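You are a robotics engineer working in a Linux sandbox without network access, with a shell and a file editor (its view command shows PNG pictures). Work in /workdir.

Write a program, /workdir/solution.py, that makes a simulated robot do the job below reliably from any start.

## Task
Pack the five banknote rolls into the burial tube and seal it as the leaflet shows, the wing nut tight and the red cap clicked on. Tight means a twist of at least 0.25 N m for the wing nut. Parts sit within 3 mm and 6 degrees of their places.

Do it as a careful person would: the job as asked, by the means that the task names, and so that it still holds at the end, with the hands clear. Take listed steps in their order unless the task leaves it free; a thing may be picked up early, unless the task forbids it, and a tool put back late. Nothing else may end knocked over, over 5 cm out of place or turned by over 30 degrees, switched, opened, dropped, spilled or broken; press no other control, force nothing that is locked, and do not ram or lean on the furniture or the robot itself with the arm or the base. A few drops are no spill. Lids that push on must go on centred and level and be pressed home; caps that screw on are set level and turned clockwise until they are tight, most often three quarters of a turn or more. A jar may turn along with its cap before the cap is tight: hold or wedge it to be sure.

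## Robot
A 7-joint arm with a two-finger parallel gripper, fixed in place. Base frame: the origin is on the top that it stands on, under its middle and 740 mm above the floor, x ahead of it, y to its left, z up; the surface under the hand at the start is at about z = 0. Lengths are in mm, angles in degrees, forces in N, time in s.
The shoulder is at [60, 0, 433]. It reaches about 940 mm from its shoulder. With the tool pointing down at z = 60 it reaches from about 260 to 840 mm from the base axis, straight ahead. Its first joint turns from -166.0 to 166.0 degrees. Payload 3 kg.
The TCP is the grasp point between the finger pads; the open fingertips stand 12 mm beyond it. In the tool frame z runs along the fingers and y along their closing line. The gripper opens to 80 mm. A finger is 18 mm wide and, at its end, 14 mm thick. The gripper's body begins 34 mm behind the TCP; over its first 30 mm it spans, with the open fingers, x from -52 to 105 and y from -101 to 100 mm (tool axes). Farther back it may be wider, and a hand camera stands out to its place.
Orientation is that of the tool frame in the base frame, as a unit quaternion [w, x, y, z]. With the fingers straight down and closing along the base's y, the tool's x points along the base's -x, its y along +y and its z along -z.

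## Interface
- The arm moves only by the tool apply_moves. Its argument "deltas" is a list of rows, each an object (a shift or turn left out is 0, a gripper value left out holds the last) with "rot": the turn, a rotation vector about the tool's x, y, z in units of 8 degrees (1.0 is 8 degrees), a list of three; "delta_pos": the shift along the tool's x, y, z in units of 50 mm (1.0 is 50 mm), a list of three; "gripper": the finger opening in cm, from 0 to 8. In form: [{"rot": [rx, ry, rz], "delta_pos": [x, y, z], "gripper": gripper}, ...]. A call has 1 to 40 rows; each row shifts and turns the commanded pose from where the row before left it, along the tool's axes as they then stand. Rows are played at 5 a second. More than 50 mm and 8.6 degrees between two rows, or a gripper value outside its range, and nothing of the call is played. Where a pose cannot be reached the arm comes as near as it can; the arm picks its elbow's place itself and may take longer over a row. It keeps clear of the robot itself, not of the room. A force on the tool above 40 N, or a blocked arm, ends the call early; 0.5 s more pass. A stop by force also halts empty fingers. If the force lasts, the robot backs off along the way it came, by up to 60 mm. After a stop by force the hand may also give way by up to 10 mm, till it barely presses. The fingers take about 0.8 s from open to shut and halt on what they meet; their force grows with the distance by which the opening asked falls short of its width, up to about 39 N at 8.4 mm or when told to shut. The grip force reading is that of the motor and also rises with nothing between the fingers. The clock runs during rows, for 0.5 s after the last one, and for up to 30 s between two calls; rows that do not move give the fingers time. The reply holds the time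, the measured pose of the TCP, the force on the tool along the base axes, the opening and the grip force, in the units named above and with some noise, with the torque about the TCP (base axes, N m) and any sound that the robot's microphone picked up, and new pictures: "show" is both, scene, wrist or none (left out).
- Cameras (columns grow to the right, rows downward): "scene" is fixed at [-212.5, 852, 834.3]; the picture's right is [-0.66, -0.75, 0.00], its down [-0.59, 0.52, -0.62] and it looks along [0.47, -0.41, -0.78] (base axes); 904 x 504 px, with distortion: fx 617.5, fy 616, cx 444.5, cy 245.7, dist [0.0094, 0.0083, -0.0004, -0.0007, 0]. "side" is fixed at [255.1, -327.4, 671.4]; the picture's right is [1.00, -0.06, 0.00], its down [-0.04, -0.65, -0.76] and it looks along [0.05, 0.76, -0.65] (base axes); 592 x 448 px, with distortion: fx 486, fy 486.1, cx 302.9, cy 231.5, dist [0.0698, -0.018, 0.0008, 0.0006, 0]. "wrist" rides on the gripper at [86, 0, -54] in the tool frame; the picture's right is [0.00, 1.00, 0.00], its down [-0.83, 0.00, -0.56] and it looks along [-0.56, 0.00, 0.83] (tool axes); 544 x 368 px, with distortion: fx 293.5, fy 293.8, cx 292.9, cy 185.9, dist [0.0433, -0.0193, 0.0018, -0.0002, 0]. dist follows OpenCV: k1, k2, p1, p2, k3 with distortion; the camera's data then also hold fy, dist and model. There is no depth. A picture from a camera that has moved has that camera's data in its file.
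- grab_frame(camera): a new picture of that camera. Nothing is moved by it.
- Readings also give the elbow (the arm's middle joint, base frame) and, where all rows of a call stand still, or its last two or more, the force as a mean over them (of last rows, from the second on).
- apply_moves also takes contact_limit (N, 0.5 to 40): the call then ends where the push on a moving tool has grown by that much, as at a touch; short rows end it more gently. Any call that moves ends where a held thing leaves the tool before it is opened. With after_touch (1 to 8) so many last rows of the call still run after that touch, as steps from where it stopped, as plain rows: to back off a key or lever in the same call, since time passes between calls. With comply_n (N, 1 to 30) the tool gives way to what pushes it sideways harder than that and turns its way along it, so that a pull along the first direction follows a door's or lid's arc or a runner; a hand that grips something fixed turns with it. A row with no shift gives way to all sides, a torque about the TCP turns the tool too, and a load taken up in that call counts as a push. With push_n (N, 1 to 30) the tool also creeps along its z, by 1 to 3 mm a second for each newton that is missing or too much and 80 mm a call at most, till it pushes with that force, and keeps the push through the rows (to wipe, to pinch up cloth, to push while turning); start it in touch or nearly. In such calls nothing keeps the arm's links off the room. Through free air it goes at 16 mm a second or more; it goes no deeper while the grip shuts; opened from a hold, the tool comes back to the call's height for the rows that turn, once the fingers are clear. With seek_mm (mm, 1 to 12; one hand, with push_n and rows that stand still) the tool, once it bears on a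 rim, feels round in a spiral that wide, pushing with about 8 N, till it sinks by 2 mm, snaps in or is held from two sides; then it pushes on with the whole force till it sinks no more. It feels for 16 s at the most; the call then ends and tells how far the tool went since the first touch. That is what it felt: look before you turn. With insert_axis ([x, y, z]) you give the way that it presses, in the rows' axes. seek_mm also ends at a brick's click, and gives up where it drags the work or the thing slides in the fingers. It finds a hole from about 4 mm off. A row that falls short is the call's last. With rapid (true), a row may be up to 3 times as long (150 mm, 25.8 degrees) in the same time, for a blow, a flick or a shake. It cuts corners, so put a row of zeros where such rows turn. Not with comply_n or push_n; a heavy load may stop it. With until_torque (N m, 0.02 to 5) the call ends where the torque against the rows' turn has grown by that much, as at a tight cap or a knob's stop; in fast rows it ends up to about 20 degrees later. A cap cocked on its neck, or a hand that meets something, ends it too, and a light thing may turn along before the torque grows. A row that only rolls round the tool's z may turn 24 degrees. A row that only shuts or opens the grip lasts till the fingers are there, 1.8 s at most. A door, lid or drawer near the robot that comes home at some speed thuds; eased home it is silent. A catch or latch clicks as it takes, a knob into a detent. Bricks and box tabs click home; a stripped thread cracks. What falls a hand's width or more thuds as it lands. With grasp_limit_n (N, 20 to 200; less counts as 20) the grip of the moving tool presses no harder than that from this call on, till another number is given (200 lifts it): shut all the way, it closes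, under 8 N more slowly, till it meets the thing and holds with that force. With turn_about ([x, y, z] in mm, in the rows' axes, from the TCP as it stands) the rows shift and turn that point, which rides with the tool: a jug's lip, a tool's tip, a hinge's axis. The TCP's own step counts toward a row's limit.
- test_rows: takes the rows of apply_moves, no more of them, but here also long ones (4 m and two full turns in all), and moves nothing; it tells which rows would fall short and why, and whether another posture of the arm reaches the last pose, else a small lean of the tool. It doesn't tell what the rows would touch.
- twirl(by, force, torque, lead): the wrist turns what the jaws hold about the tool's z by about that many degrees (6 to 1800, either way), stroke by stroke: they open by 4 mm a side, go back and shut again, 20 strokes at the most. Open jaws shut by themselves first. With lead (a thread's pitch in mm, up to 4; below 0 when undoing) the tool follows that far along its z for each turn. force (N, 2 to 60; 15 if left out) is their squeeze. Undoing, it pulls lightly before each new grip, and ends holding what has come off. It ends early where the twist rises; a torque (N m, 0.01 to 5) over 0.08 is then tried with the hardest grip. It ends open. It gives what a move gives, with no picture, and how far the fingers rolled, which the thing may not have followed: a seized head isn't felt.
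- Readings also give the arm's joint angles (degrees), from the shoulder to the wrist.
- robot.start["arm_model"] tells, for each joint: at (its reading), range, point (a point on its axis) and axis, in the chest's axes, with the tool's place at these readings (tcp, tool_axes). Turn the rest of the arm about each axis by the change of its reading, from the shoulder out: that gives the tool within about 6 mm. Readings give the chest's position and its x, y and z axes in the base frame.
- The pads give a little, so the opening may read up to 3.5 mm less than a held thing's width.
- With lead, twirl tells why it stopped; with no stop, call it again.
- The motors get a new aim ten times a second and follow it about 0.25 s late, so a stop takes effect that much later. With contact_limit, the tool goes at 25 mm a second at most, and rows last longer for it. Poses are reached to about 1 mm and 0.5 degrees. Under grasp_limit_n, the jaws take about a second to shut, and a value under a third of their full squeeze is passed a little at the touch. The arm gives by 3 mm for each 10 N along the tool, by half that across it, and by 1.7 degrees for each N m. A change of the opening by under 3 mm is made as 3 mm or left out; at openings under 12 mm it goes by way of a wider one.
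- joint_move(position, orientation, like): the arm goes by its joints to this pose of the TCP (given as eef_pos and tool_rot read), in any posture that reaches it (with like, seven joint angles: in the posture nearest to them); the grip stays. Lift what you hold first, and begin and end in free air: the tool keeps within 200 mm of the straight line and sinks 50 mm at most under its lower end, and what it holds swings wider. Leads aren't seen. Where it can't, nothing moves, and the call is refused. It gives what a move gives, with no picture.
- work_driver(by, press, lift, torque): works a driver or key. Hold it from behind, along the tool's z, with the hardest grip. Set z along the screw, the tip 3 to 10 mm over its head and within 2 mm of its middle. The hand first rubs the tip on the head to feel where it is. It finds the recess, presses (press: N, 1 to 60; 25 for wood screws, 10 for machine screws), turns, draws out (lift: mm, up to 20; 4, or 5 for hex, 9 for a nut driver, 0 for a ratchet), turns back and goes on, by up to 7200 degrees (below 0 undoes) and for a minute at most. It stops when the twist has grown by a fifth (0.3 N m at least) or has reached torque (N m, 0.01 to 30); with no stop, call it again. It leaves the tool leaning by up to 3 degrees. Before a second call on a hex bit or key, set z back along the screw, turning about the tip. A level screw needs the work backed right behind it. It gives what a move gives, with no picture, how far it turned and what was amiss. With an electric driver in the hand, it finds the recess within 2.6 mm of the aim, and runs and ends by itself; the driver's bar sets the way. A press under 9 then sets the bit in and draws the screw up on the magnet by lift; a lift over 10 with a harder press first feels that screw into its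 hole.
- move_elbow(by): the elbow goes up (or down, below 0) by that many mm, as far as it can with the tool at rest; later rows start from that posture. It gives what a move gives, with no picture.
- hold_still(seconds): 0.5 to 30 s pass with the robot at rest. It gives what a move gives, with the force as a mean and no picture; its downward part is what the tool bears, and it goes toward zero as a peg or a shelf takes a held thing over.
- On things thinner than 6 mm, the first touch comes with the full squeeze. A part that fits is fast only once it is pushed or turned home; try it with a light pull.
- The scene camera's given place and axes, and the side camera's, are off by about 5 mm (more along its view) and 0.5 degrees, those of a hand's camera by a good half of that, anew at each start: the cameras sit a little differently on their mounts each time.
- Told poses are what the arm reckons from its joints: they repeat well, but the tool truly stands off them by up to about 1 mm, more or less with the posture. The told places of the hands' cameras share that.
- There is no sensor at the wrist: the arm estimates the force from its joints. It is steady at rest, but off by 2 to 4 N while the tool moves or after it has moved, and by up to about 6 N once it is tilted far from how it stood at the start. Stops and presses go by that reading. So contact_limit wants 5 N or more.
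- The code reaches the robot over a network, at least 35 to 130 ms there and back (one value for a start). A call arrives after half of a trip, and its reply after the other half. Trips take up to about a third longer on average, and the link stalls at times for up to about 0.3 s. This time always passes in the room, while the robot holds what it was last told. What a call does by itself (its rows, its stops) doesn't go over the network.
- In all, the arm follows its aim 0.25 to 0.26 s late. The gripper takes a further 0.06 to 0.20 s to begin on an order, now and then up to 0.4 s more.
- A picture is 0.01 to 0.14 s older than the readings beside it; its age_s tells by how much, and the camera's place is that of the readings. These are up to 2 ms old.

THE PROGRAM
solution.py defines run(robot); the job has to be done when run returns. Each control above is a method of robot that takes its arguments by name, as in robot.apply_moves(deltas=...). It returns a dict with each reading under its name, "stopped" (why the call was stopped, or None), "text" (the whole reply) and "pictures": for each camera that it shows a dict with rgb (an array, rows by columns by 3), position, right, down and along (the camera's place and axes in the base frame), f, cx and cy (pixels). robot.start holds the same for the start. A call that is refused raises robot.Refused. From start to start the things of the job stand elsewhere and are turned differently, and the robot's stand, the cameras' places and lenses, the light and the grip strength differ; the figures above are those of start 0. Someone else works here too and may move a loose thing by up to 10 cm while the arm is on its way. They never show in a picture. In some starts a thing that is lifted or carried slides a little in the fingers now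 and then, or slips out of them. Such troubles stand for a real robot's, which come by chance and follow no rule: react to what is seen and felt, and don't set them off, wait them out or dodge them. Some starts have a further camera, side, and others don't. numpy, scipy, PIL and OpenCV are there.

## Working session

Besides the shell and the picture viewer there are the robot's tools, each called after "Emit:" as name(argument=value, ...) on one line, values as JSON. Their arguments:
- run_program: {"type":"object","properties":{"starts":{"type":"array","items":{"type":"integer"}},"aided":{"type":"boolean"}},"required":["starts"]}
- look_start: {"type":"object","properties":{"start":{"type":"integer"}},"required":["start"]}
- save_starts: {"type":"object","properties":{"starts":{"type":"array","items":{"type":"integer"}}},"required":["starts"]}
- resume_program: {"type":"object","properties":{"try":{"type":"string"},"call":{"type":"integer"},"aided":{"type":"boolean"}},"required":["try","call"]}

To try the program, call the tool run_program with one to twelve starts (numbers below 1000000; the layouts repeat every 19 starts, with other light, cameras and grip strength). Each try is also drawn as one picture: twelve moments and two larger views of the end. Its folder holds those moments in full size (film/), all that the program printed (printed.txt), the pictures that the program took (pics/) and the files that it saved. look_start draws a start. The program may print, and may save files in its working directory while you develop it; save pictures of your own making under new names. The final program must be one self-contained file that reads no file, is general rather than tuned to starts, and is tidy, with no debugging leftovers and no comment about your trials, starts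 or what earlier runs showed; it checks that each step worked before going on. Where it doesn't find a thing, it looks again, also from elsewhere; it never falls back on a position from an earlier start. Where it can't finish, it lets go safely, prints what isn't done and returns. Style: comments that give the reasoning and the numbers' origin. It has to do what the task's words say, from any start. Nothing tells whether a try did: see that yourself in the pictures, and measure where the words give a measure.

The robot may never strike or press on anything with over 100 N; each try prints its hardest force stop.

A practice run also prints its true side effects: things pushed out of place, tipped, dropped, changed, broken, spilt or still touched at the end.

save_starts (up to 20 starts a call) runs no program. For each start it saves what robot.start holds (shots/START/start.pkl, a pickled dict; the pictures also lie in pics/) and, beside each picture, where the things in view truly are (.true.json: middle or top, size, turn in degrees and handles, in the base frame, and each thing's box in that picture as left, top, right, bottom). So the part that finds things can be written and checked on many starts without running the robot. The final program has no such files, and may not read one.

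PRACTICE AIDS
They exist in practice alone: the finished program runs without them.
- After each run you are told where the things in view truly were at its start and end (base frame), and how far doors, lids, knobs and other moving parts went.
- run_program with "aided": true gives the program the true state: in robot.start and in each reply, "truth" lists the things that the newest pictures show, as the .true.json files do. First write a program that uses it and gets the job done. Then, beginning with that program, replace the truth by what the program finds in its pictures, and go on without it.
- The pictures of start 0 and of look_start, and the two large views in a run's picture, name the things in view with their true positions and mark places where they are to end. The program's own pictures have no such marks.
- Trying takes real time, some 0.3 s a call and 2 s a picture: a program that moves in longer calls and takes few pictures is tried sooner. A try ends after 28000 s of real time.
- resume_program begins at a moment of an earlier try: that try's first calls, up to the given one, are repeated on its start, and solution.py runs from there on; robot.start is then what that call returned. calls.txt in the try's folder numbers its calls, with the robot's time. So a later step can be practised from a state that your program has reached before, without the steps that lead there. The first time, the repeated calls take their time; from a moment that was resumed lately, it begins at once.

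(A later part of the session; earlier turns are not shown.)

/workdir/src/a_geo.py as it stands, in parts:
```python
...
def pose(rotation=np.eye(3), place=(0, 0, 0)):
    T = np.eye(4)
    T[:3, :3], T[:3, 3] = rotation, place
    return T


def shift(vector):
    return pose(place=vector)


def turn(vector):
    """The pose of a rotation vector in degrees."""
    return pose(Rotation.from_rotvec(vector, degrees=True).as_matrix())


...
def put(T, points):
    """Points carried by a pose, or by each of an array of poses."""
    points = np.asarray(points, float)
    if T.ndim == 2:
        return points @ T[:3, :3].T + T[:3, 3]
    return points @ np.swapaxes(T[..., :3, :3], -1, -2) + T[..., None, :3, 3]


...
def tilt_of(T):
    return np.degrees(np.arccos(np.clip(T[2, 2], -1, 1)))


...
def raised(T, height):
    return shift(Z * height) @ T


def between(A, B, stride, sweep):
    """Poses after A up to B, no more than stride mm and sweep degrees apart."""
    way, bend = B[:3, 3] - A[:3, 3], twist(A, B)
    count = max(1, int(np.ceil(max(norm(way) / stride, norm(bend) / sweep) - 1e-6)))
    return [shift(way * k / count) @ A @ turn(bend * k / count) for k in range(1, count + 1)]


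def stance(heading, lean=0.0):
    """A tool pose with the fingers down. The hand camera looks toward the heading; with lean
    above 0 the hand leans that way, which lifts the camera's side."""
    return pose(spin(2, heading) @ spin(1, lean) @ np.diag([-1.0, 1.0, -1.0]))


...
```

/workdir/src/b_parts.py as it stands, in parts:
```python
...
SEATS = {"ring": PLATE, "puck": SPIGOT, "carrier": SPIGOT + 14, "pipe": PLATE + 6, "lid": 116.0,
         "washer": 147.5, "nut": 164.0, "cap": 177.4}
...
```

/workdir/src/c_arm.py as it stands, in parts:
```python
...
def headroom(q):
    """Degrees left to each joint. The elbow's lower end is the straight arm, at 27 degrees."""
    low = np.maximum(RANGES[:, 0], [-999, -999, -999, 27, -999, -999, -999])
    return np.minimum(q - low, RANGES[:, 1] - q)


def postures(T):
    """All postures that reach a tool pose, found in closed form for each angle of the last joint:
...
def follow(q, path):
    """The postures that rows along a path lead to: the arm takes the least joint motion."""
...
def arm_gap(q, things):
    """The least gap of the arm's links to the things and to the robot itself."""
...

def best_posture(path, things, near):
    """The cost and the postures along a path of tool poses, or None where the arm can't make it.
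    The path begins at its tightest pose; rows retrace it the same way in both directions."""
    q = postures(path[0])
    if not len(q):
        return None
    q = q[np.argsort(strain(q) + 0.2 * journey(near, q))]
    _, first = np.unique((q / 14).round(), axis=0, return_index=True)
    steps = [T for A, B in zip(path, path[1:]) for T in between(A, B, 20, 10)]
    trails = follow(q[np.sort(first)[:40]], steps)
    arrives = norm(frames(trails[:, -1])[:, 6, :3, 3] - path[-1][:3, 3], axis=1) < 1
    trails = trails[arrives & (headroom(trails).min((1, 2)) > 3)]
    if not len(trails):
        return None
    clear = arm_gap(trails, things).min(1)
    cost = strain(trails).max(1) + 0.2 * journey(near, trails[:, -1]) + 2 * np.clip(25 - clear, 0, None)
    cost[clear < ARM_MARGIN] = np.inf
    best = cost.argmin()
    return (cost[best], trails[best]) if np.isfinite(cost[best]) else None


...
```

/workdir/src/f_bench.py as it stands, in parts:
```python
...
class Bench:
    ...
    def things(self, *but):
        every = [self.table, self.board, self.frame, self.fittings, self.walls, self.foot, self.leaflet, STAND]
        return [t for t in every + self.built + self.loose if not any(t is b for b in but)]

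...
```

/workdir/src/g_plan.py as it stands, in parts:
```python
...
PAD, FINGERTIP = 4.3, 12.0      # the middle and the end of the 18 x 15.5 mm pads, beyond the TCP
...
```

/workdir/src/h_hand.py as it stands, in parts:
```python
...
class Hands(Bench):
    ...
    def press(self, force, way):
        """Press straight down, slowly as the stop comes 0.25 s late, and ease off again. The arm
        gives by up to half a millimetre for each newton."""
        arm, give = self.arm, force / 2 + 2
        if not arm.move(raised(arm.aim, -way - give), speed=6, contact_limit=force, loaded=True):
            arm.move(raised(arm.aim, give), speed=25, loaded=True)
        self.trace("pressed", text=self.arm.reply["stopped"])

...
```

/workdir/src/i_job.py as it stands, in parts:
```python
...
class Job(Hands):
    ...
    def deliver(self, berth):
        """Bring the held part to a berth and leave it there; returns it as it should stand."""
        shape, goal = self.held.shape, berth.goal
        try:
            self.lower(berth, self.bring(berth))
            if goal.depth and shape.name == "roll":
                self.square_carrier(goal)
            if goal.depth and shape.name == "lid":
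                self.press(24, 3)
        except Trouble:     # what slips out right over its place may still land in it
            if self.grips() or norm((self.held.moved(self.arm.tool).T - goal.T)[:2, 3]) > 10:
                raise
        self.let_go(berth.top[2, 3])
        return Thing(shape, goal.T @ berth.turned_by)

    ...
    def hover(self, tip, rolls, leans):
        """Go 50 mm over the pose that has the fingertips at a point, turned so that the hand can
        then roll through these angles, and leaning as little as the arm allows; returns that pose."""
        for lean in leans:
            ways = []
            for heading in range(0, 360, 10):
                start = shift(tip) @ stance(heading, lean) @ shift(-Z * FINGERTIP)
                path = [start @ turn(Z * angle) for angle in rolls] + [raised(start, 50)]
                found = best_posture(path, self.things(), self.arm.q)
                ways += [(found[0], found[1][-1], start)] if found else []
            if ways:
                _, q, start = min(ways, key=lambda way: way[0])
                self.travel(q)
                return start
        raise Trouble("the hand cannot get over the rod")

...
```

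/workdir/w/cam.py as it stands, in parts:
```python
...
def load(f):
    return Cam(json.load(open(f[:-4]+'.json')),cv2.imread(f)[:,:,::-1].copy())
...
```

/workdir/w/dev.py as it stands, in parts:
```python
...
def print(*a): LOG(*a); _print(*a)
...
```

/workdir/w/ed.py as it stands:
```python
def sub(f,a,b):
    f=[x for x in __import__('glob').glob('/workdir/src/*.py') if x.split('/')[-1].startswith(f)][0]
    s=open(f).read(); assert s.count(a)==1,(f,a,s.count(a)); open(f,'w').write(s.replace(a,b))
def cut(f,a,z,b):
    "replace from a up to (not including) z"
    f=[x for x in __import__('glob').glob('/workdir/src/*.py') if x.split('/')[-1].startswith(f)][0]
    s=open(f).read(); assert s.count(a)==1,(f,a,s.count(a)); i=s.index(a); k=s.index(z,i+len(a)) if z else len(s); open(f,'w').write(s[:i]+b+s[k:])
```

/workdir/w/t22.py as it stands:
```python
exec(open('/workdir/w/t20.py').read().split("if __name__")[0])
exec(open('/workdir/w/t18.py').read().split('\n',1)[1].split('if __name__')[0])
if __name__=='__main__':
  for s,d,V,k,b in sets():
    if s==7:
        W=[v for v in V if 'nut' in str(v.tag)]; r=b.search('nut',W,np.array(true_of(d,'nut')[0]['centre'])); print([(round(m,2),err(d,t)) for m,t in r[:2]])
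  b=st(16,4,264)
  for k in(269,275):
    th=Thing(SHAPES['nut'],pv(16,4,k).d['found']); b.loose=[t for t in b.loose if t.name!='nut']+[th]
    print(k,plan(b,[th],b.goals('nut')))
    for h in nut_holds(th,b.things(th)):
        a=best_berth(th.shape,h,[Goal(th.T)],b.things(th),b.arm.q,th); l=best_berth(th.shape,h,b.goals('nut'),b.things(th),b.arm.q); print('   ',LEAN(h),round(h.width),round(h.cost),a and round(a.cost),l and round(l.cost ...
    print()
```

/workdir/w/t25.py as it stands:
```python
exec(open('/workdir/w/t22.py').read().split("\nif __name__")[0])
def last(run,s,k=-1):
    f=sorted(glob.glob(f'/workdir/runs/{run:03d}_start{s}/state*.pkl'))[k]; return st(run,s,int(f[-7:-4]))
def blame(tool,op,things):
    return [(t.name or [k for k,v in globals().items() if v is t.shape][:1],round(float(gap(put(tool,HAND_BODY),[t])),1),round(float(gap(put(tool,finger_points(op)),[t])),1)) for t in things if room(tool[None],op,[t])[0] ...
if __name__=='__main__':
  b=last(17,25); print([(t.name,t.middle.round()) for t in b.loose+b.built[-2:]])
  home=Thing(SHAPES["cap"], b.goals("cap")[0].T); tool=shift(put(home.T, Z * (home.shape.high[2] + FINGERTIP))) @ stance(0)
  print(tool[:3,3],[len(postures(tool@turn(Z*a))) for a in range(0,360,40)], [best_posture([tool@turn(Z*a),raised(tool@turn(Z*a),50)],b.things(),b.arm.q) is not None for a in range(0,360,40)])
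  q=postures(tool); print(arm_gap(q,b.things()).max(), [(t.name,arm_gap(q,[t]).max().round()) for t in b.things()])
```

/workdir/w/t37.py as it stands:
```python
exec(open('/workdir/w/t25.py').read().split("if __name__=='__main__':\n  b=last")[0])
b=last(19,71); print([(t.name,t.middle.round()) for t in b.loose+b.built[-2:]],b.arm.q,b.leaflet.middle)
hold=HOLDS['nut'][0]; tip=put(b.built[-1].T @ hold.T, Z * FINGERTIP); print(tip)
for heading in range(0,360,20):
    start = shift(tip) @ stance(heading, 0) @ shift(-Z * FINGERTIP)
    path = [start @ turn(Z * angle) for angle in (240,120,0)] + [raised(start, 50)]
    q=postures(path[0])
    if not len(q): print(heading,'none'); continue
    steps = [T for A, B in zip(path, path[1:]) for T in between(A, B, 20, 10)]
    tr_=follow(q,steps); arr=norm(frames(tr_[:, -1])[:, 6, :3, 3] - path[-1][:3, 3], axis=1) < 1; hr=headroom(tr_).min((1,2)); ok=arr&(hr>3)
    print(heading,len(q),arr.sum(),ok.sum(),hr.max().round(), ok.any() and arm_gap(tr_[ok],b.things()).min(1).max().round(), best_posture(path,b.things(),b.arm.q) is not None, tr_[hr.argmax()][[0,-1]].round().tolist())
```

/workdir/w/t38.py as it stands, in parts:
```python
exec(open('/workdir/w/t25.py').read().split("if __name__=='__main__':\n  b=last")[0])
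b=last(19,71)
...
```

```bash
cd /workdir && export OMP_NUM_THREADS=1 OPENBLAS_NUM_THREADS=1 && python3 w/t37.py; cat w/t20.py | head -20; grep -n "nut" runs/019_start71/log.txt | tail -20
```

```text
[('cap', array([ 453., -268.,   15.])), ('washer', array([347.,  50., 160.])), ('nut', array([347.,  50., 183.]))] [ 26.3   2.2   0.3 134.6   0.   43.2  26.6] [581.01  50.06 132.67]
[346.75  49.95 174.5 ]
0 130 130 0 -16.0 False False [[64.0, 26.0, -66.0, 150.0, -126.0, -30.0, 10.0], [10.0, 7.0, 0.0, 144.0, -180.0, -29.0, -170.0]]
20 148 148 0 -17.0 False False [[64.0, 26.0, -66.0, 150.0, -127.0, -30.0, -10.0], [9.0, 7.0, 1.0, 144.0, -180.0, -29.0, -190.0]]
40 149 149 0 -17.0 False False [[63.0, 26.0, -66.0, 150.0, -127.0, -30.0, -29.0], [8.0, 7.0, 2.0, 144.0, -180.0, -29.0, -210.0]]
60 124 124 0 -19.0 False False [[-13.0, 16.0, 29.0, 145.0, 160.0, -23.0, 32.0], [-64.0, 46.0, 91.0, 153.0, 114.0, -52.0, -160.0]]
80 124 124 0 -19.0 False False [[-14.0, 16.0, 29.0, 145.0, 160.0, -23.0, 13.0], [-65.0, 47.0, 91.0, 153.0, 114.0, -52.0, -180.0]]
100 149 149 4 6.0 7.0 False [[124.0, 79.0, -83.0, 167.0, 95.0, 78.0, 97.0], [126.0, 92.0, -92.0, 168.0, 88.0, 92.0, -142.0]]
120 148 148 0 3.0 False False [[121.0, 49.0, -86.0, 167.0, 83.0, 49.0, 78.0], [138.0, 38.0, -111.0, 171.0, 59.0, 42.0, -149.0]]
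140 136 136 0 2.0 False False [[121.0, 46.0, -86.0, 167.0, 81.0, 46.0, 58.0], [142.0, 34.0, -116.0, 172.0, 54.0, 38.0, -166.0]]
160 125 125 4 6.0 7.0 False [[124.0, 79.0, -83.0, 167.0, 95.0, 78.0, 37.0], [126.0, 92.0, -92.0, 168.0, 88.0, 92.0, -202.0]]
180 134 134 12 5.0 -21.0 False [[-101.0, 23.0, 92.0, 169.0, -65.0, 26.0, 114.0], [-111.0, 54.0, 101.0, 169.0, -72.0, 57.0, -124.0]]
200 148 148 28 6.0 -21.0 False [[-106.0, 91.0, 81.0, 168.0, -99.0, 89.0, 102.0], [-107.0, 81.0, 94.0, 168.0, -84.0, 82.0, -139.0]]
220 143 143 24 6.0 -21.0 False [[74.0, -87.0, -99.0, 167.0, -98.0, 85.0, 82.0], [73.0, -79.0, -85.0, 168.0, -83.0, 80.0, -159.0]]
240 114 114 26 6.0 -21.0 False [[-105.0, 82.0, 82.0, 167.0, -96.0, 81.0, 62.0], [-107.0, 76.0, 95.0, 168.0, -82.0, 78.0, -179.0]]
260 106 106 28 6.0 -21.0 False [[-106.0, 91.0, 81.0, 168.0, -99.0, 89.0, 42.0], [-107.0, 81.0, 94.0, 168.0, -84.0, 82.0, -199.0]]
280 133 133 0 -10.0 False False [[-106.0, 87.0, 81.0, 167.0, -98.0, 85.0, 22.0], [-107.0, 79.0, 95.0, 168.0, -83.0, 80.0, -219.0]]
300 146 146 0 -16.0 False False [[64.0, 26.0, -66.0, 150.0, -126.0, -30.0, 70.0], [10.0, 7.0, 0.0, 144.0, -180.0, -29.0, -110.0]]
320 122 122 0 -17.0 False False [[64.0, 26.0, -66.0, 150.0, -127.0, -30.0, 50.0], [9.0, 7.0, 1.0, 144.0, -180.0, -29.0, -130.0]]
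340 105 105 0 -17.0 False False [[63.0, 26.0, -66.0, 150.0, -127.0, -30.0, 31.0], [8.0, 7.0, 2.0, 144.0, -180.0, -29.0, -150.0]]
exec(open('/workdir/w/lib.py').read())
src=open('/workdir/w/dev.py').read(); exec(src[src.index('def restore'):]); Count=lambda r,n: r
def st(run,s,n):
    class R: start=tr.start(s%19)
    return restore(Job,R,pickle.load(open(f'/workdir/runs/{run:03d}_start{s}/state{n:03d}.pkl','rb')))
def pv(run,s,n,w=''): return pview(glob.glob(f'/workdir/runs/{run:03d}_start{s}/p{n:03d}_{w}*.pkl')[0])
if __name__=='__main__':
  for s,n,ks in((12,239,(241,243)),(9,242,(244,247)),(4,264,(267,269)),(4,264,(273,275))):
    b=st(16,s,n); old=[t for t in b.loose if t.name=='nut']; V=[pv(16,s,k) for k in ks]; t0=time.time()
    print(s,[(round(m,2),t.middle.round(1),round(tilt_of(t.T))) for m,t in b.search('nut',V,old[0].middle,old)[:3]],round(time.time()-t0,1))
  ims=[]
  for s,k in((12,253),(12,255),(9,258),(4,286)):
    v=pv(16,s,k,'inhand'); t=Thing(SHAPES['nut'],v.d['thing']); T=v.d['tool']; t0=time.time(); f,m=pose_in_hand(t,v,T,put(T,Z*PAD)); print(s,k,m,twist(t.T,f.T),f.middle-t.middle,time.time()-t0); ims.append(draw(v,[f],zoom=f,size=360))
  mos(ims,'w/m.png',4,gain=False)
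  for s,d,V,k,b in sets():
    for n in('nut','washer'):
        W=[v for v in V if n in str(v.tag)]; T=true_of(d,n)[0]; t0=time.time()
        for U in (W[:2],W[:3]) if W else ():
            r=b.search(n,U,np.array(T['centre'])); print(s,n,len(U),[round(m,2) for m,t in r[:3]],err(d,r[0][1]) if r else None,round(time.time()-t0,1))
184:#239 456s examined nut d[0.9 0.2 0. ] r[-0.  -0.  -0.1] E[-0.5  0.1 -0.3] t0/0 merit=0.51
185:#242 467s examined nut d[ 0.7  0.  -0. ] r[-0.   0.  -0.2] E[-0.7 -0.  -0.3] t0/0 merit=0.52
186:#242 467s plan nut p[ 416.7 -221.3  147.3] w80.0 g0.1 F[-0.4  1.4  1.6] take=15.8 leave=10.84 lean=30 w=49.0
187:#245 486s relocated nut d[-0.1  0.4  0. ] r[-0.   0.  -0.2] E[-0.8  0.4 -0.3] t0/0 merit=0.47 sights=1.0
188:#247 488s relocated nut d[ 0.2 -0.2  0. ] r[0.  0.  0.1] E[-0.6  0.2 -0.3] t0/0 merit=0.47 sights=1.0
190:#253 497s in hand nut d[-1.3 -0.3  0.8] r[-2.6  2.4  0.3] E[-1.2 -0.4  1.4] t4/4 merit=0.39
192:#255 500s in hand nut d[ 0.4 -0.2  0.4] r[ 0.  -0.9 -0.2] E[-1.7 -0.5  1.7] t1/1 merit=0.4
197:#260 507s placed nut d[0.4 0.2 0.4] r[0.1 0.1 0. ] E[-0.7  0.   0.1] t0/0 merit=0.38 sights=0.89 free=0.4 dz=3.06 tilt=0.42
198:== nut at call 260
199:Trouble with the nut: the hand cannot get over the rod.
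200:Trouble with the nut: the hand cannot get over the rod.
201:Trouble with the nut: the hand cannot get over the rod.
202:Trouble with the nut: the hand cannot get over the rod.
203:Trouble with the nut: the hand cannot get over the rod.
204:Trouble with the nut: the hand cannot get over the rod.
205:Trouble with the nut: the hand cannot get over the rod.
206:Stopped: seven attempts with the nut failed. Not done: tighten the nut, put the cap on, click the cap home.
```

```bash
cd /workdir && cat > w/t39.py <<'E'
import glob,pickle,numpy as np
seen={}
for f in sorted(glob.glob('/workdir/runs/01[3-9]_start*/state*.pkl')):
    d=f.split('/')[-2]
    if d in seen: continue
    try: s=pickle.load(open(f,'rb'))
    except Exception as e: continue
    seen[d]=1
    T=np.array(s['foot']); n=int(d.split('start')[1])
    print(d,n%19,T[:3,3].round(1),round(np.hypot(T[0,3]-60,T[1,3]),1),round(np.degrees(np.arctan2(T[1,0],T[0,0])),1))
E
python3 w/t39.py | sort -k2,2n; ls shots | wc -l; ls shots | tr '\n' ' '
```

```text
017_start19 0 [349.2 399.2   8. ] 493.0 -0.1
018_start38 0 [347.7 399.8   8. ] 492.6 0.0
019_start58 1 [ 210.4 -281.6    7.9] 319.3 -45.0
017_start21 2 [347.5 -50.1   7.9] 291.8 0.0
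018_start40 2 [346.6 -50.1   7.9] 290.9 -0.0
017_start22 3 [347.1  50.1   7.9] 291.4 0.0
018_start41 3 [347.6  49.8   8. ] 291.9 0.0
019_start60 3 [348.2  51.4   8. ] 292.8 0.1
016_start4 4 [3.479e+02 2.000e-01 7.900e+00] 287.9 0.0
018_start42 4 [347.3   0.4   7.9] 287.3 0.1
017_start24 5 [ 246.1 -246.4    8. ] 308.8 -45.0
018_start43 5 [ 246.3 -246.     7.9] 308.6 -45.0
017_start25 6 [348.8  50.5   8.1] 293.2 0.0
018_start44 6 [347.8  50.3   8.3] 292.1 0.0
017_start26 7 [347.6 399.9   8.1] 492.6 0.0
018_start45 7 [347.1 399.1   7.8] 491.6 -0.0
019_start64 7 [348.  400.2   7.9] 493.0 -0.0
017_start27 8 [347.5 299.3   8. ] 415.0 -0.1
018_start46 8 [348.  300.4   8.1] 416.2 0.0
019_start65 8 [347.3 299.6   8. ] 415.1 -0.1
016_start9 9 [347.9  -0.4   8.1] 287.9 -0.1
019_start66 9 [ 3.484e+02 -1.000e-01  8.000e+00] 288.4 -0.0
017_start29 10 [ 316.6 -175.     7.9] 310.6 -45.1
019_start67 10 [ 316.2 -176.     8. ] 310.8 -45.0
017_start30 11 [347.4   0.5   8.1] 287.4 0.0
018_start49 11 [ 3.481e+02 -3.000e-01  8.000e+00] 288.1 -0.0
019_start68 11 [347.8  -0.8   7.9] 287.8 -0.0
013_start12 12 [ 3.477e+02 -2.000e-01  7.900e+00] 287.7 0.0
014_start12 12 [ 3.477e+02 -2.000e-01  7.900e+00] 287.7 0.0
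015_start12 12 [ 3.477e+02 -2.000e-01  7.900e+00] 287.7 0.0
016_start12 12 [ 3.478e+02 -1.000e-01  8.100e+00] 287.8 0.0
017_start31 12 [347.9   0.4   7.8] 287.9 -0.0
019_start69 12 [3.476e+02 1.000e-01 8.000e+00] 287.6 -0.0
017_start32 13 [ 348.1 -200.1    7.9] 350.8 0.0
018_start51 13 [ 348.1 -199.5    8.2] 350.4 -0.0
019_start71 14 [346.6  49.9   8. ] 290.9 0.0
019_start72 15 [347.6 299.8   8. ] 415.5 -0.0
018_start54 16 [348.1 -50.2   7.9] 292.4 0.0
019_start74 17 [348.3  49.9   8. ] 292.6 0.0
019_start75 18 [ 3.476e+02 -1.000e-01  7.800e+00] 287.6 0.0
19
0 1 10 11 12 13 14 15 16 17 18 2 3 4 5 6 7 8 9 
```

```bash
cd /workdir && export OMP_NUM_THREADS=1 OPENBLAS_NUM_THREADS=1 && cat > w/t40.py <<'E'
exec(open('/workdir/w/t25.py').read().split("if __name__=='__main__':\n  b=last")[0])
def ways_for(b,tip,rolls):
    ways=[]
    for heading in range(0,360,10):
        start = shift(tip) @ stance(heading, 0) @ shift(-Z * FINGERTIP)
        path = [start @ turn(Z * angle) for angle in rolls] + [raised(start, 50)]
        f=best_posture(path,b.things(),b.arm.q)
        if f: ways.append((f[0],heading,f[1]))
    return sorted(ways,key=lambda w:w[0])
if __name__=='__main__':
  for run,s in ((19,71),(19,74),(18,40),(19,69),(19,67),(19,58),(18,43),(18,51)):
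    b=last(run,s); tip=put(b.foot.T,Z*(SEATS['nut']))+[0,0,2.5]
    for rolls in ((240,120,0),(210,105,0),(186,93,0)):
        w=ways_for(b,tip,rolls)
        print(s,tip.round(1),rolls[0],len(w),w and (round(w[0][0]),w[0][1],w[0][2][0].round().tolist(),w[0][2][-1].round().tolist(),headroom(w[0][2]).min().round(1),arm_gap(w[0][2],b.things()).min().round(1)))
E
python3 w/t40.py; sed -n 1,3p runs/019_start74/calls.txt; grep -n -i "until_torque" runs/019_start74/calls.txt | head -3
```

```text
71 [346.8  49.8 174.5] 240 0 []
71 [346.8  49.8 174.5] 210 4 (110, 60, [-59.0, -49.0, 94.0, 167.0, 83.0, 49.0, 108.0], [-43.0, -40.0, 71.0, 171.0, 61.0, 44.0, -90.0], np.float64(3.3), np.float64(17.3))
71 [346.8  49.8 174.5] 186 5 (117, 60, [-59.0, -49.0, 94.0, 167.0, 83.0, 49.0, 84.0], [-44.0, -42.0, 72.0, 170.0, 63.0, 46.0, -92.0], np.float64(3.5), np.float64(13.7))
74 [348.2  49.8 174.5] 240 6 (95, 90, [-60.0, -48.0, 94.0, 167.0, 83.0, 49.0, 108.0], [-41.0, -37.0, 68.0, 171.0, 58.0, 41.0, -118.0], np.float64(3.1), np.float64(25.6))
74 [348.2  49.8 174.5] 210 4 (103, 60, [-60.0, -48.0, 94.0, 167.0, 83.0, 49.0, 108.0], [-43.0, -39.0, 70.0, 171.0, 60.0, 43.0, -90.0], np.float64(3.4), np.float64(20.0))
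74 [348.2  49.8 174.5] 186 10 (94, 50, [-60.0, -45.0, 94.0, 167.0, 81.0, 46.0, 94.0], [-42.0, -37.0, 68.0, 171.0, 58.0, 41.0, -79.0], np.float64(3.1), np.float64(24.7))
40 [346.7 -50.2 174.4] 240 6 (97, 80, [-78.0, -56.0, 95.0, 167.0, 86.0, 56.0, 97.0], [-68.0, -50.0, 77.0, 170.0, 69.0, 53.0, -135.0], np.float64(4.4), np.float64(40.0))
40 [346.7 -50.2 174.4] 210 8 (96, 50, [-78.0, -56.0, 95.0, 167.0, 86.0, 56.0, 97.0], [-68.0, -52.0, 78.0, 169.0, 70.0, 55.0, -106.0], np.float64(4.5), np.float64(40.0))
40 [346.7 -50.2 174.4] 186 15 (95, 20, [-78.0, -56.0, 95.0, 167.0, 86.0, 56.0, 103.0], [-69.0, -53.0, 78.0, 169.0, 71.0, 56.0, -76.0], np.float64(4.6), np.float64(40.0))
69 [347.5   0.  174.5] 240 3 (102, 90, [-68.0, -56.0, 95.0, 168.0, 86.0, 56.0, 97.0], [-57.0, -51.0, 77.0, 170.0, 70.0, 54.0, -135.0], np.float64(3.8), np.float64(32.9))
69 [347.5   0.  174.5] 210 8 (100, 60, [-68.0, -56.0, 95.0, 168.0, 86.0, 56.0, 97.0], [-57.0, -53.0, 77.0, 170.0, 71.0, 55.0, -106.0], np.float64(3.9), np.float64(33.0))
69 [347.5   0.  174.5] 186 10 (99, 30, [-68.0, -56.0, 95.0, 168.0, 86.0, 56.0, 103.0], [-58.0, -54.0, 78.0, 170.0, 71.0, 56.0, -76.0], np.float64(4.0), np.float64(33.2))
67 [ 316.3 -175.9  174.5] 240 11 (71, 60, [-107.0, -54.0, 96.0, 164.0, 84.0, 54.0, 92.0], [-95.0, -42.0, 76.0, 167.0, 64.0, 47.0, -137.0], np.float64(7.2), np.float64(40.0))
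67 [ 316.3 -175.9  174.5] 210 14 (70, 20, [-108.0, -50.0, 96.0, 164.0, 82.0, 50.0, 103.0], [-92.0, -37.0, 73.0, 167.0, 59.0, 42.0, -94.0], np.float64(6.6), np.float64(40.0))
67 [ 316.3 -175.9  174.5] 186 16 (70, 0, [-107.0, -54.0, 96.0, 164.0, 84.0, 54.0, 98.0], [-96.0, -46.0, 79.0, 166.0, 67.0, 51.0, -79.0], np.float64(7.6), np.float64(40.0))
58 [ 210.3 -281.6  174.4] 240 17 (53, 90, [-74.0, -2.0, 13.0, 170.0, 2.0, 12.0, 86.0], [-60.0, -15.0, -2.0, 171.0, -1.0, 24.0, -151.0], np.float64(3.3), np.float64(40.0))
58 [ 210.3 -281.6  174.4] 210 20 (51, 60, [-74.0, -2.0, 13.0, 170.0, 2.0, 12.0, 86.0], [-61.0, -15.0, -1.0, 171.0, -0.0, 24.0, -122.0], np.float64(3.3), np.float64(40.0))
58 [ 210.3 -281.6  174.4] 186 22 (50, 30, [-74.0, -2.0, 13.0, 170.0, 2.0, 12.0, 92.0], [-63.0, -15.0, 1.0, 171.0, 1.0, 24.0, -92.0], np.float64(3.3), np.float64(40.0))
43 [ 246.2 -245.9  174.4] 240 11 (79, 50, [56.0, 65.0, -84.0, 164.0, 89.0, 64.0, 84.0], [62.0, 63.0, -97.0, 166.0, 77.0, 66.0, -152.0], np.float64(8.4), np.float64(40.0))
43 [ 246.2 -245.9  174.4] 210 14 (78, 20, [56.0, 65.0, -84.0, 164.0, 89.0, 64.0, 84.0], [62.0, 64.0, -96.0, 166.0, 77.0, 66.0, -122.0], np.float64(8.4), np.float64(40.0))
43 [ 246.2 -245.9  174.4] 186 16 (77, 350, [56.0, 65.0, -84.0, 164.0, 89.0, 64.0, 90.0], [62.0, 64.0, -96.0, 166.0, 77.0, 67.0, -93.0], np.float64(8.4), np.float64(40.0))
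51 [ 348.2 -199.6  174.7] 240 18 (32, 100, [-24.0, 1.0, -10.0, 165.0, 1.0, 14.0, 104.0], [-33.0, -10.0, -2.0, 165.0, -1.0, 25.0, -134.0], np.float64(8.8), np.float64(40.0))
51 [ 348.2 -199.6  174.7] 210 21 (29, 70, [-24.0, 1.0, -10.0, 165.0, 1.0, 14.0, 104.0], [-32.0, -10.0, -3.0, 165.0, -1.0, 25.0, -104.0], np.float64(8.8), np.float64(40.0))
51 [ 348.2 -199.6  174.7] 186 24 (28, 50, [-17.0, 2.0, -17.0, 165.0, 2.0, 14.0, 100.0], [-26.0, -10.0, -10.0, 165.0, -4.0, 25.0, -82.0], np.float64(8.8), np.float64(40.0))
1 2.8 s joint_move
2 4.3 s apply_moves
3 5.9 s joint_move
```

```bash
cd /workdir && export OMP_NUM_THREADS=1 OPENBLAS_NUM_THREADS=1 && cat > w/t41.py <<'E'
exec(open('/workdir/w/t25.py').read().split("if __name__=='__main__':\n  b=last")[0])
b=last(19,71)
for x in (346.8,344):
  tip=np.array([x,50,174.5])
  for R in (240,186):
    rows=[]
    for heading in np.arange(80,100,0.25):
        start = shift(tip) @ stance(heading+R-240, 0) @ shift(-Z * FINGERTIP)
        path = [start @ turn(Z * angle) for angle in (R,R/2,0)] + [raised(start, 50)]
        q=postures(path[0]); q=q[(np.abs(q[:,4]-80)<30)&(q[:,6]>60)]
        if not len(q): continue
        steps = [T for A, B in zip(path, path[1:]) for T in between(A, B, 20, 10)]
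        t=follow(q,steps)
        for a in t: rows.append((a[0,1],headroom(a)[:,3].min(),arm_gap(a,b.things()).min(),arm_gap(a,[]).min(),a[0].round().tolist(),a[-1].round().tolist()))
        if len(rows)>60: break
    rows.sort(key=lambda r:r[0]); print(x,R)
    last_=-999
    for r in rows:
        if r[0]-last_>4 and abs(r[0])<75: print('  ',np.round(r[:4],1),r[4],r[5]); last_=r[0]
E
python3 w/t41.py
```

```text
346.8 240
   [-74.6   5.9   0.5  40. ] [-57.0, -75.0, 97.0, 167.0, 93.0, 73.0, 114.0] [-54.0, -84.0, 86.0, 168.0, 85.0, 85.0, -125.0]
   [-57.8   4.6   0.9  40. ] [-58.0, -58.0, 95.0, 167.0, 87.0, 58.0, 115.0] [-49.0, -53.0, 78.0, 169.0, 71.0, 56.0, -118.0]
   [-51.3   3.5  14.7  40. ] [-59.0, -51.0, 94.0, 167.0, 84.0, 52.0, 115.0] [-44.0, -41.0, 72.0, 171.0, 62.0, 45.0, -113.0]
   [-47.2   2.7  27.8  40. ] [-59.0, -47.0, 94.0, 167.0, 82.0, 48.0, 115.0] [-40.0, -36.0, 66.0, 171.0, 56.0, 40.0, -110.0]
   [-42.8   1.8  40.   40. ] [-60.0, -43.0, 93.0, 168.0, 80.0, 44.0, 115.0] [-35.0, -31.0, 60.0, 172.0, 50.0, 36.0, -107.0]
   [-38.4   0.9  40.   40. ] [-60.0, -38.0, 93.0, 168.0, 77.0, 39.0, 115.0] [-30.0, -28.0, 54.0, 173.0, 45.0, 33.0, -104.0]
   [38.4  0.9 40.  40. ] [120.0, 38.0, -87.0, 168.0, 77.0, 39.0, 115.0] [150.0, 28.0, -126.0, 173.0, 45.0, 33.0, -104.0]
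   [42.8  1.8 40.  40. ] [120.0, 43.0, -87.0, 168.0, 80.0, 44.0, 115.0] [145.0, 31.0, -120.0, 172.0, 50.0, 36.0, -107.0]
   [47.2  2.7 27.8 40. ] [121.0, 47.0, -86.0, 167.0, 82.0, 48.0, 114.0] [140.0, 36.0, -114.0, 171.0, 56.0, 40.0, -112.0]
   [51.3  3.5 14.7 40. ] [121.0, 51.0, -86.0, 167.0, 84.0, 52.0, 114.0] [136.0, 41.0, -108.0, 171.0, 62.0, 45.0, -115.0]
   [57.8  4.6  0.9 40. ] [122.0, 58.0, -85.0, 167.0, 87.0, 58.0, 114.0] [131.0, 53.0, -102.0, 169.0, 71.0, 56.0, -119.0]
   [74.6  5.9  0.5 40. ] [123.0, 75.0, -83.0, 167.0, 93.0, 73.0, 115.0] [126.0, 84.0, -94.0, 168.0, 85.0, 85.0, -123.0]
346.8 186
   [-74.6   5.9   0.7  40. ] [-57.0, -75.0, 97.0, 167.0, 93.0, 73.0, 115.0] [-53.0, -82.0, 86.0, 168.0, 84.0, 83.0, -69.0]
   [-57.8   4.8  -0.2  40. ] [-58.0, -58.0, 95.0, 167.0, 87.0, 58.0, 115.0] [-49.0, -55.0, 79.0, 169.0, 72.0, 58.0, -65.0]
   [-51.3   3.9   8.2  40. ] [-59.0, -51.0, 94.0, 167.0, 84.0, 52.0, 115.0] [-46.0, -45.0, 74.0, 170.0, 66.0, 49.0, -61.0]
   [-47.2   3.3  17.7  40. ] [-59.0, -47.0, 94.0, 167.0, 82.0, 48.0, 115.0] [-43.0, -40.0, 70.0, 171.0, 61.0, 44.0, -59.0]
   [-42.8   2.6  29.   40. ] [-60.0, -43.0, 93.0, 168.0, 80.0, 44.0, 115.0] [-39.0, -35.0, 66.0, 171.0, 56.0, 39.0, -57.0]
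   [-38.4   2.   39.6  40. ] [-60.0, -38.0, 93.0, 168.0, 77.0, 39.0, 115.0] [-36.0, -32.0, 61.0, 172.0, 51.0, 36.0, -54.0]
   [38.4  2.  39.6 40. ] [120.0, 38.0, -87.0, 168.0, 77.0, 39.0, 115.0] [144.0, 32.0, -119.0, 172.0, 51.0, 36.0, -54.0]
   [42.8  2.6 29.  40. ] [120.0, 43.0, -87.0, 168.0, 80.0, 44.0, 115.0] [141.0, 35.0, -114.0, 171.0, 56.0, 39.0, -57.0]
   [47.2  3.3 17.7 40. ] [121.0, 47.0, -86.0, 167.0, 82.0, 48.0, 114.0] [137.0, 40.0, -110.0, 171.0, 61.0, 44.0, -61.0]
   [51.3  3.9  8.2 40. ] [121.0, 51.0, -86.0, 167.0, 84.0, 52.0, 114.0] [134.0, 45.0, -106.0, 170.0, 66.0, 49.0, -63.0]
   [57.8  4.8 -0.2 40. ] [122.0, 58.0, -85.0, 167.0, 87.0, 58.0, 115.0] [131.0, 55.0, -101.0, 169.0, 72.0, 58.0, -65.0]
   [74.6  5.9  0.7 40. ] [123.0, 75.0, -83.0, 167.0, 93.0, 73.0, 115.0] [127.0, 82.0, -94.0, 168.0, 84.0, 83.0, -69.0]
344 240
   [-69.5   5.2  -1.3  40. ] [-57.0, -70.0, 96.0, 168.0, 92.0, 69.0, 114.0] [-52.0, -75.0, 85.0, 169.0, 82.0, 76.0, -124.0]
   [-61.7   4.6  -4.3  40. ] [-57.0, -62.0, 95.0, 168.0, 88.0, 61.0, 115.0] [-50.0, -61.0, 81.0, 169.0, 75.0, 63.0, -120.0]
   [-55.9   3.9   0.3  40. ] [-58.0, -56.0, 95.0, 168.0, 86.0, 56.0, 115.0] [-47.0, -50.0, 76.0, 170.0, 69.0, 53.0, -117.0]
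   [-50.1   2.8  15.2  40. ] [-58.0, -50.0, 94.0, 168.0, 84.0, 50.0, 115.0] [-42.0, -40.0, 70.0, 171.0, 61.0, 44.0, -113.0]
   [-44.7   1.8  32.6  40. ] [-59.0, -45.0, 93.0, 168.0, 81.0, 45.0, 115.0] [-37.0, -34.0, 63.0, 172.0, 54.0, 38.0, -109.0]
   [-39.7   0.8  40.   40. ] [-59.0, -40.0, 92.0, 168.0, 78.0, 41.0, 115.0] [-31.0, -30.0, 56.0, 173.0, 47.0, 34.0, -105.0]
   [39.7  0.8 40.  40. ] [121.0, 40.0, -88.0, 168.0, 78.0, 41.0, 115.0] [149.0, 30.0, -124.0, 173.0, 47.0, 34.0, -105.0]
   [44.7  1.8 32.6 40. ] [121.0, 45.0, -87.0, 168.0, 81.0, 45.0, 115.0] [143.0, 34.0, -117.0, 172.0, 54.0, 38.0, -109.0]
   [50.1  2.8 15.2 40. ] [122.0, 50.0, -86.0, 168.0, 84.0, 50.0, 114.0] [138.0, 40.0, -110.0, 171.0, 61.0, 44.0, -114.0]
   [55.9  3.9  0.3 40. ] [122.0, 56.0, -85.0, 168.0, 86.0, 56.0, 115.0] [133.0, 50.0, -104.0, 170.0, 69.0, 53.0, -117.0]
   [61.7  4.6 -4.3 40. ] [123.0, 62.0, -85.0, 168.0, 88.0, 61.0, 114.0] [130.0, 61.0, -99.0, 169.0, 75.0, 63.0, -121.0]
   [69.5  5.2 -1.3 40. ] [123.0, 70.0, -84.0, 168.0, 92.0, 69.0, 115.0] [128.0, 75.0, -95.0, 169.0, 82.0, 76.0, -122.0]
344 186
   [-69.5   5.2  -1.6  40. ] [-57.0, -70.0, 96.0, 168.0, 92.0, 69.0, 115.0] [-52.0, -74.0, 84.0, 169.0, 81.0, 76.0, -68.0]
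   [-61.7   4.7  -4.3  40. ] [-57.0, -62.0, 95.0, 168.0, 88.0, 61.0, 114.0] [-50.0, -62.0, 81.0, 169.0, 76.0, 64.0, -68.0]
   [-55.9   4.1  -1.8  40. ] [-58.0, -56.0, 95.0, 168.0, 86.0, 56.0, 114.0] [-48.0, -53.0, 78.0, 170.0, 71.0, 56.0, -65.0]
   [-50.1   3.3   7.6  40. ] [-58.0, -50.0, 94.0, 168.0, 84.0, 50.0, 115.0] [-44.0, -44.0, 73.0, 171.0, 65.0, 48.0, -61.0]
   [-44.7   2.4  21.1  40. ] [-59.0, -45.0, 93.0, 168.0, 81.0, 45.0, 115.0] [-40.0, -38.0, 68.0, 172.0, 58.0, 42.0, -58.0]
   [-39.7   1.7  33.6  40. ] [-59.0, -40.0, 92.0, 168.0, 78.0, 41.0, 115.0] [-36.0, -33.0, 62.0, 172.0, 53.0, 38.0, -55.0]
   [39.7  1.7 33.6 40. ] [121.0, 40.0, -88.0, 168.0, 78.0, 41.0, 115.0] [144.0, 33.0, -118.0, 172.0, 53.0, 38.0, -55.0]
   [44.7  2.4 21.1 40. ] [121.0, 45.0, -87.0, 168.0, 81.0, 45.0, 115.0] [140.0, 38.0, -112.0, 172.0, 58.0, 42.0, -58.0]
   [50.1  3.3  7.6 40. ] [122.0, 50.0, -86.0, 168.0, 84.0, 50.0, 115.0] [136.0, 44.0, -107.0, 171.0, 65.0, 48.0, -61.0]
   [55.9  4.1 -1.8 40. ] [122.0, 56.0, -85.0, 168.0, 86.0, 56.0, 115.0] [132.0, 53.0, -102.0, 170.0, 71.0, 56.0, -64.0]
   [61.7  4.7 -4.3 40. ] [123.0, 62.0, -85.0, 168.0, 88.0, 61.0, 115.0] [130.0, 62.0, -99.0, 169.0, 76.0, 64.0, -66.0]
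   [69.5  5.2 -1.6 40. ] [123.0, 70.0, -84.0, 168.0, 92.0, 69.0, 114.0] [128.0, 74.0, -96.0, 169.0, 81.0, 76.0, -70.0]
```

```bash
cd /workdir && export OMP_NUM_THREADS=1 OPENBLAS_NUM_THREADS=1 && cp -r src w/src_019 && python3 - <<'E'
exec(open('w/ed.py').read())
sub('c','def best_posture(path, things, near):\n    """The cost and the postures along a path of tool poses, or None where the arm can\'t make it.\n    The path begins at its tightest pose; rows retrace it the same way in both directions."""',
 'def best_posture(path, things, near, spare=3.0):\n    """The cost and the postures along a path of tool poses, or None where the arm can\'t make it\n    with spare degrees left to each joint. The path begins at its tightest pose; rows retrace it\n    the same way in both directions."""')
sub('c','(headroom(trails).min((1, 2)) > 3)]','(headroom(trails).min((1, 2)) > spare)]')
sub('i','''        then roll through these angles, and leaning as little as the arm allows; returns that pose."""
        for lean in leans:''','''        then roll through these angles, and leaning as little as the arm allows; returns that pose.
        A rod near the robot leaves little choice between a folded elbow and the camera mast, so if
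        need be the joints may go right to their ends."""
        for lean, spare in itertools.product(leans, (3, 1, -1)):''')
sub('i','found = best_posture(path, self.things(), self.arm.q)','found = best_posture(path, self.things(), self.arm.q, spare)')
sub('i','self.press(24, 3)','self.press(18, 3)     # on top of the 7 N of the landing')
E
cat > w/t42.py <<'E'
exec(open('/workdir/w/t25.py').read().split("if __name__=='__main__':\n  b=last")[0])
rng=np.random.default_rng(0)
for run,s in ((19,71),(18,40),(19,69),(19,67),(19,58),(18,43),(18,51),(19,64),(19,65)):
    b=last(run,s); got=[]; b.travel=lambda q: got.append(q); out=[]
    for k in range(8):
        tip=put(b.foot.T,Z*(SEATS['nut']))+[0,0,2.5]+rng.uniform(-5,5,3)*[1,1,.5]; t0=time.time()
        try: b.hover(tip,(240,120,0),[0]); out.append(round(headroom(got[-1]).min(),1))
        except Trouble: out.append(None)
        tip=tip+Z*35
        try: T=b.hover(tip,[0],(0,4,8,12)); out.append('c%d'%round(180-tilt_of(T)))
        except Trouble: out.append('cNone')
    print(s,*out,round(time.time()-t0,1))
E
python3 w/t42.py
```

```text
71 3.6 c4 1.7 c4 3.1 c4 4.0 c0 3.5 c4 1.8 c4 2.2 c4 1.9 c4 1.6
40 4.6 c0 5.2 c0 5.2 c0 4.8 c0 4.1 c0 4.2 c0 5.0 c0 5.4 c0 0.7
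69 4.6 c0 3.6 c0 3.1 c0 5.0 c0 4.4 c0 4.4 c0 3.0 c0 3.2 c0 0.6
67 7.0 c0 6.6 c0 3.1 c0 6.4 c0 6.5 c0 3.1 c0 7.2 c0 6.8 c0 0.8
58 7.7 c0 3.6 c0 3.0 c0 3.5 c0 3.1 c0 3.2 c0 3.5 c0 3.2 c0 0.8
43 7.8 c0 7.9 c0 5.1 c0 7.5 c0 8.4 c0 7.2 c0 9.1 c0 7.7 c0 0.7
51 8.3 c0 9.4 c0 8.3 c0 9.3 c0 9.9 c0 8.3 c0 8.4 c0 8.8 c0 0.9
64 35.6 c0 35.5 c0 36.1 c0 36.4 c0 35.2 c0 35.7 c0 35.7 c0 34.8 c0 0.9
65 19.9 c0 19.9 c0 21.2 c0 20.3 c0 20.7 c0 19.9 c0 19.9 c0 20.2 c0 0.9
```

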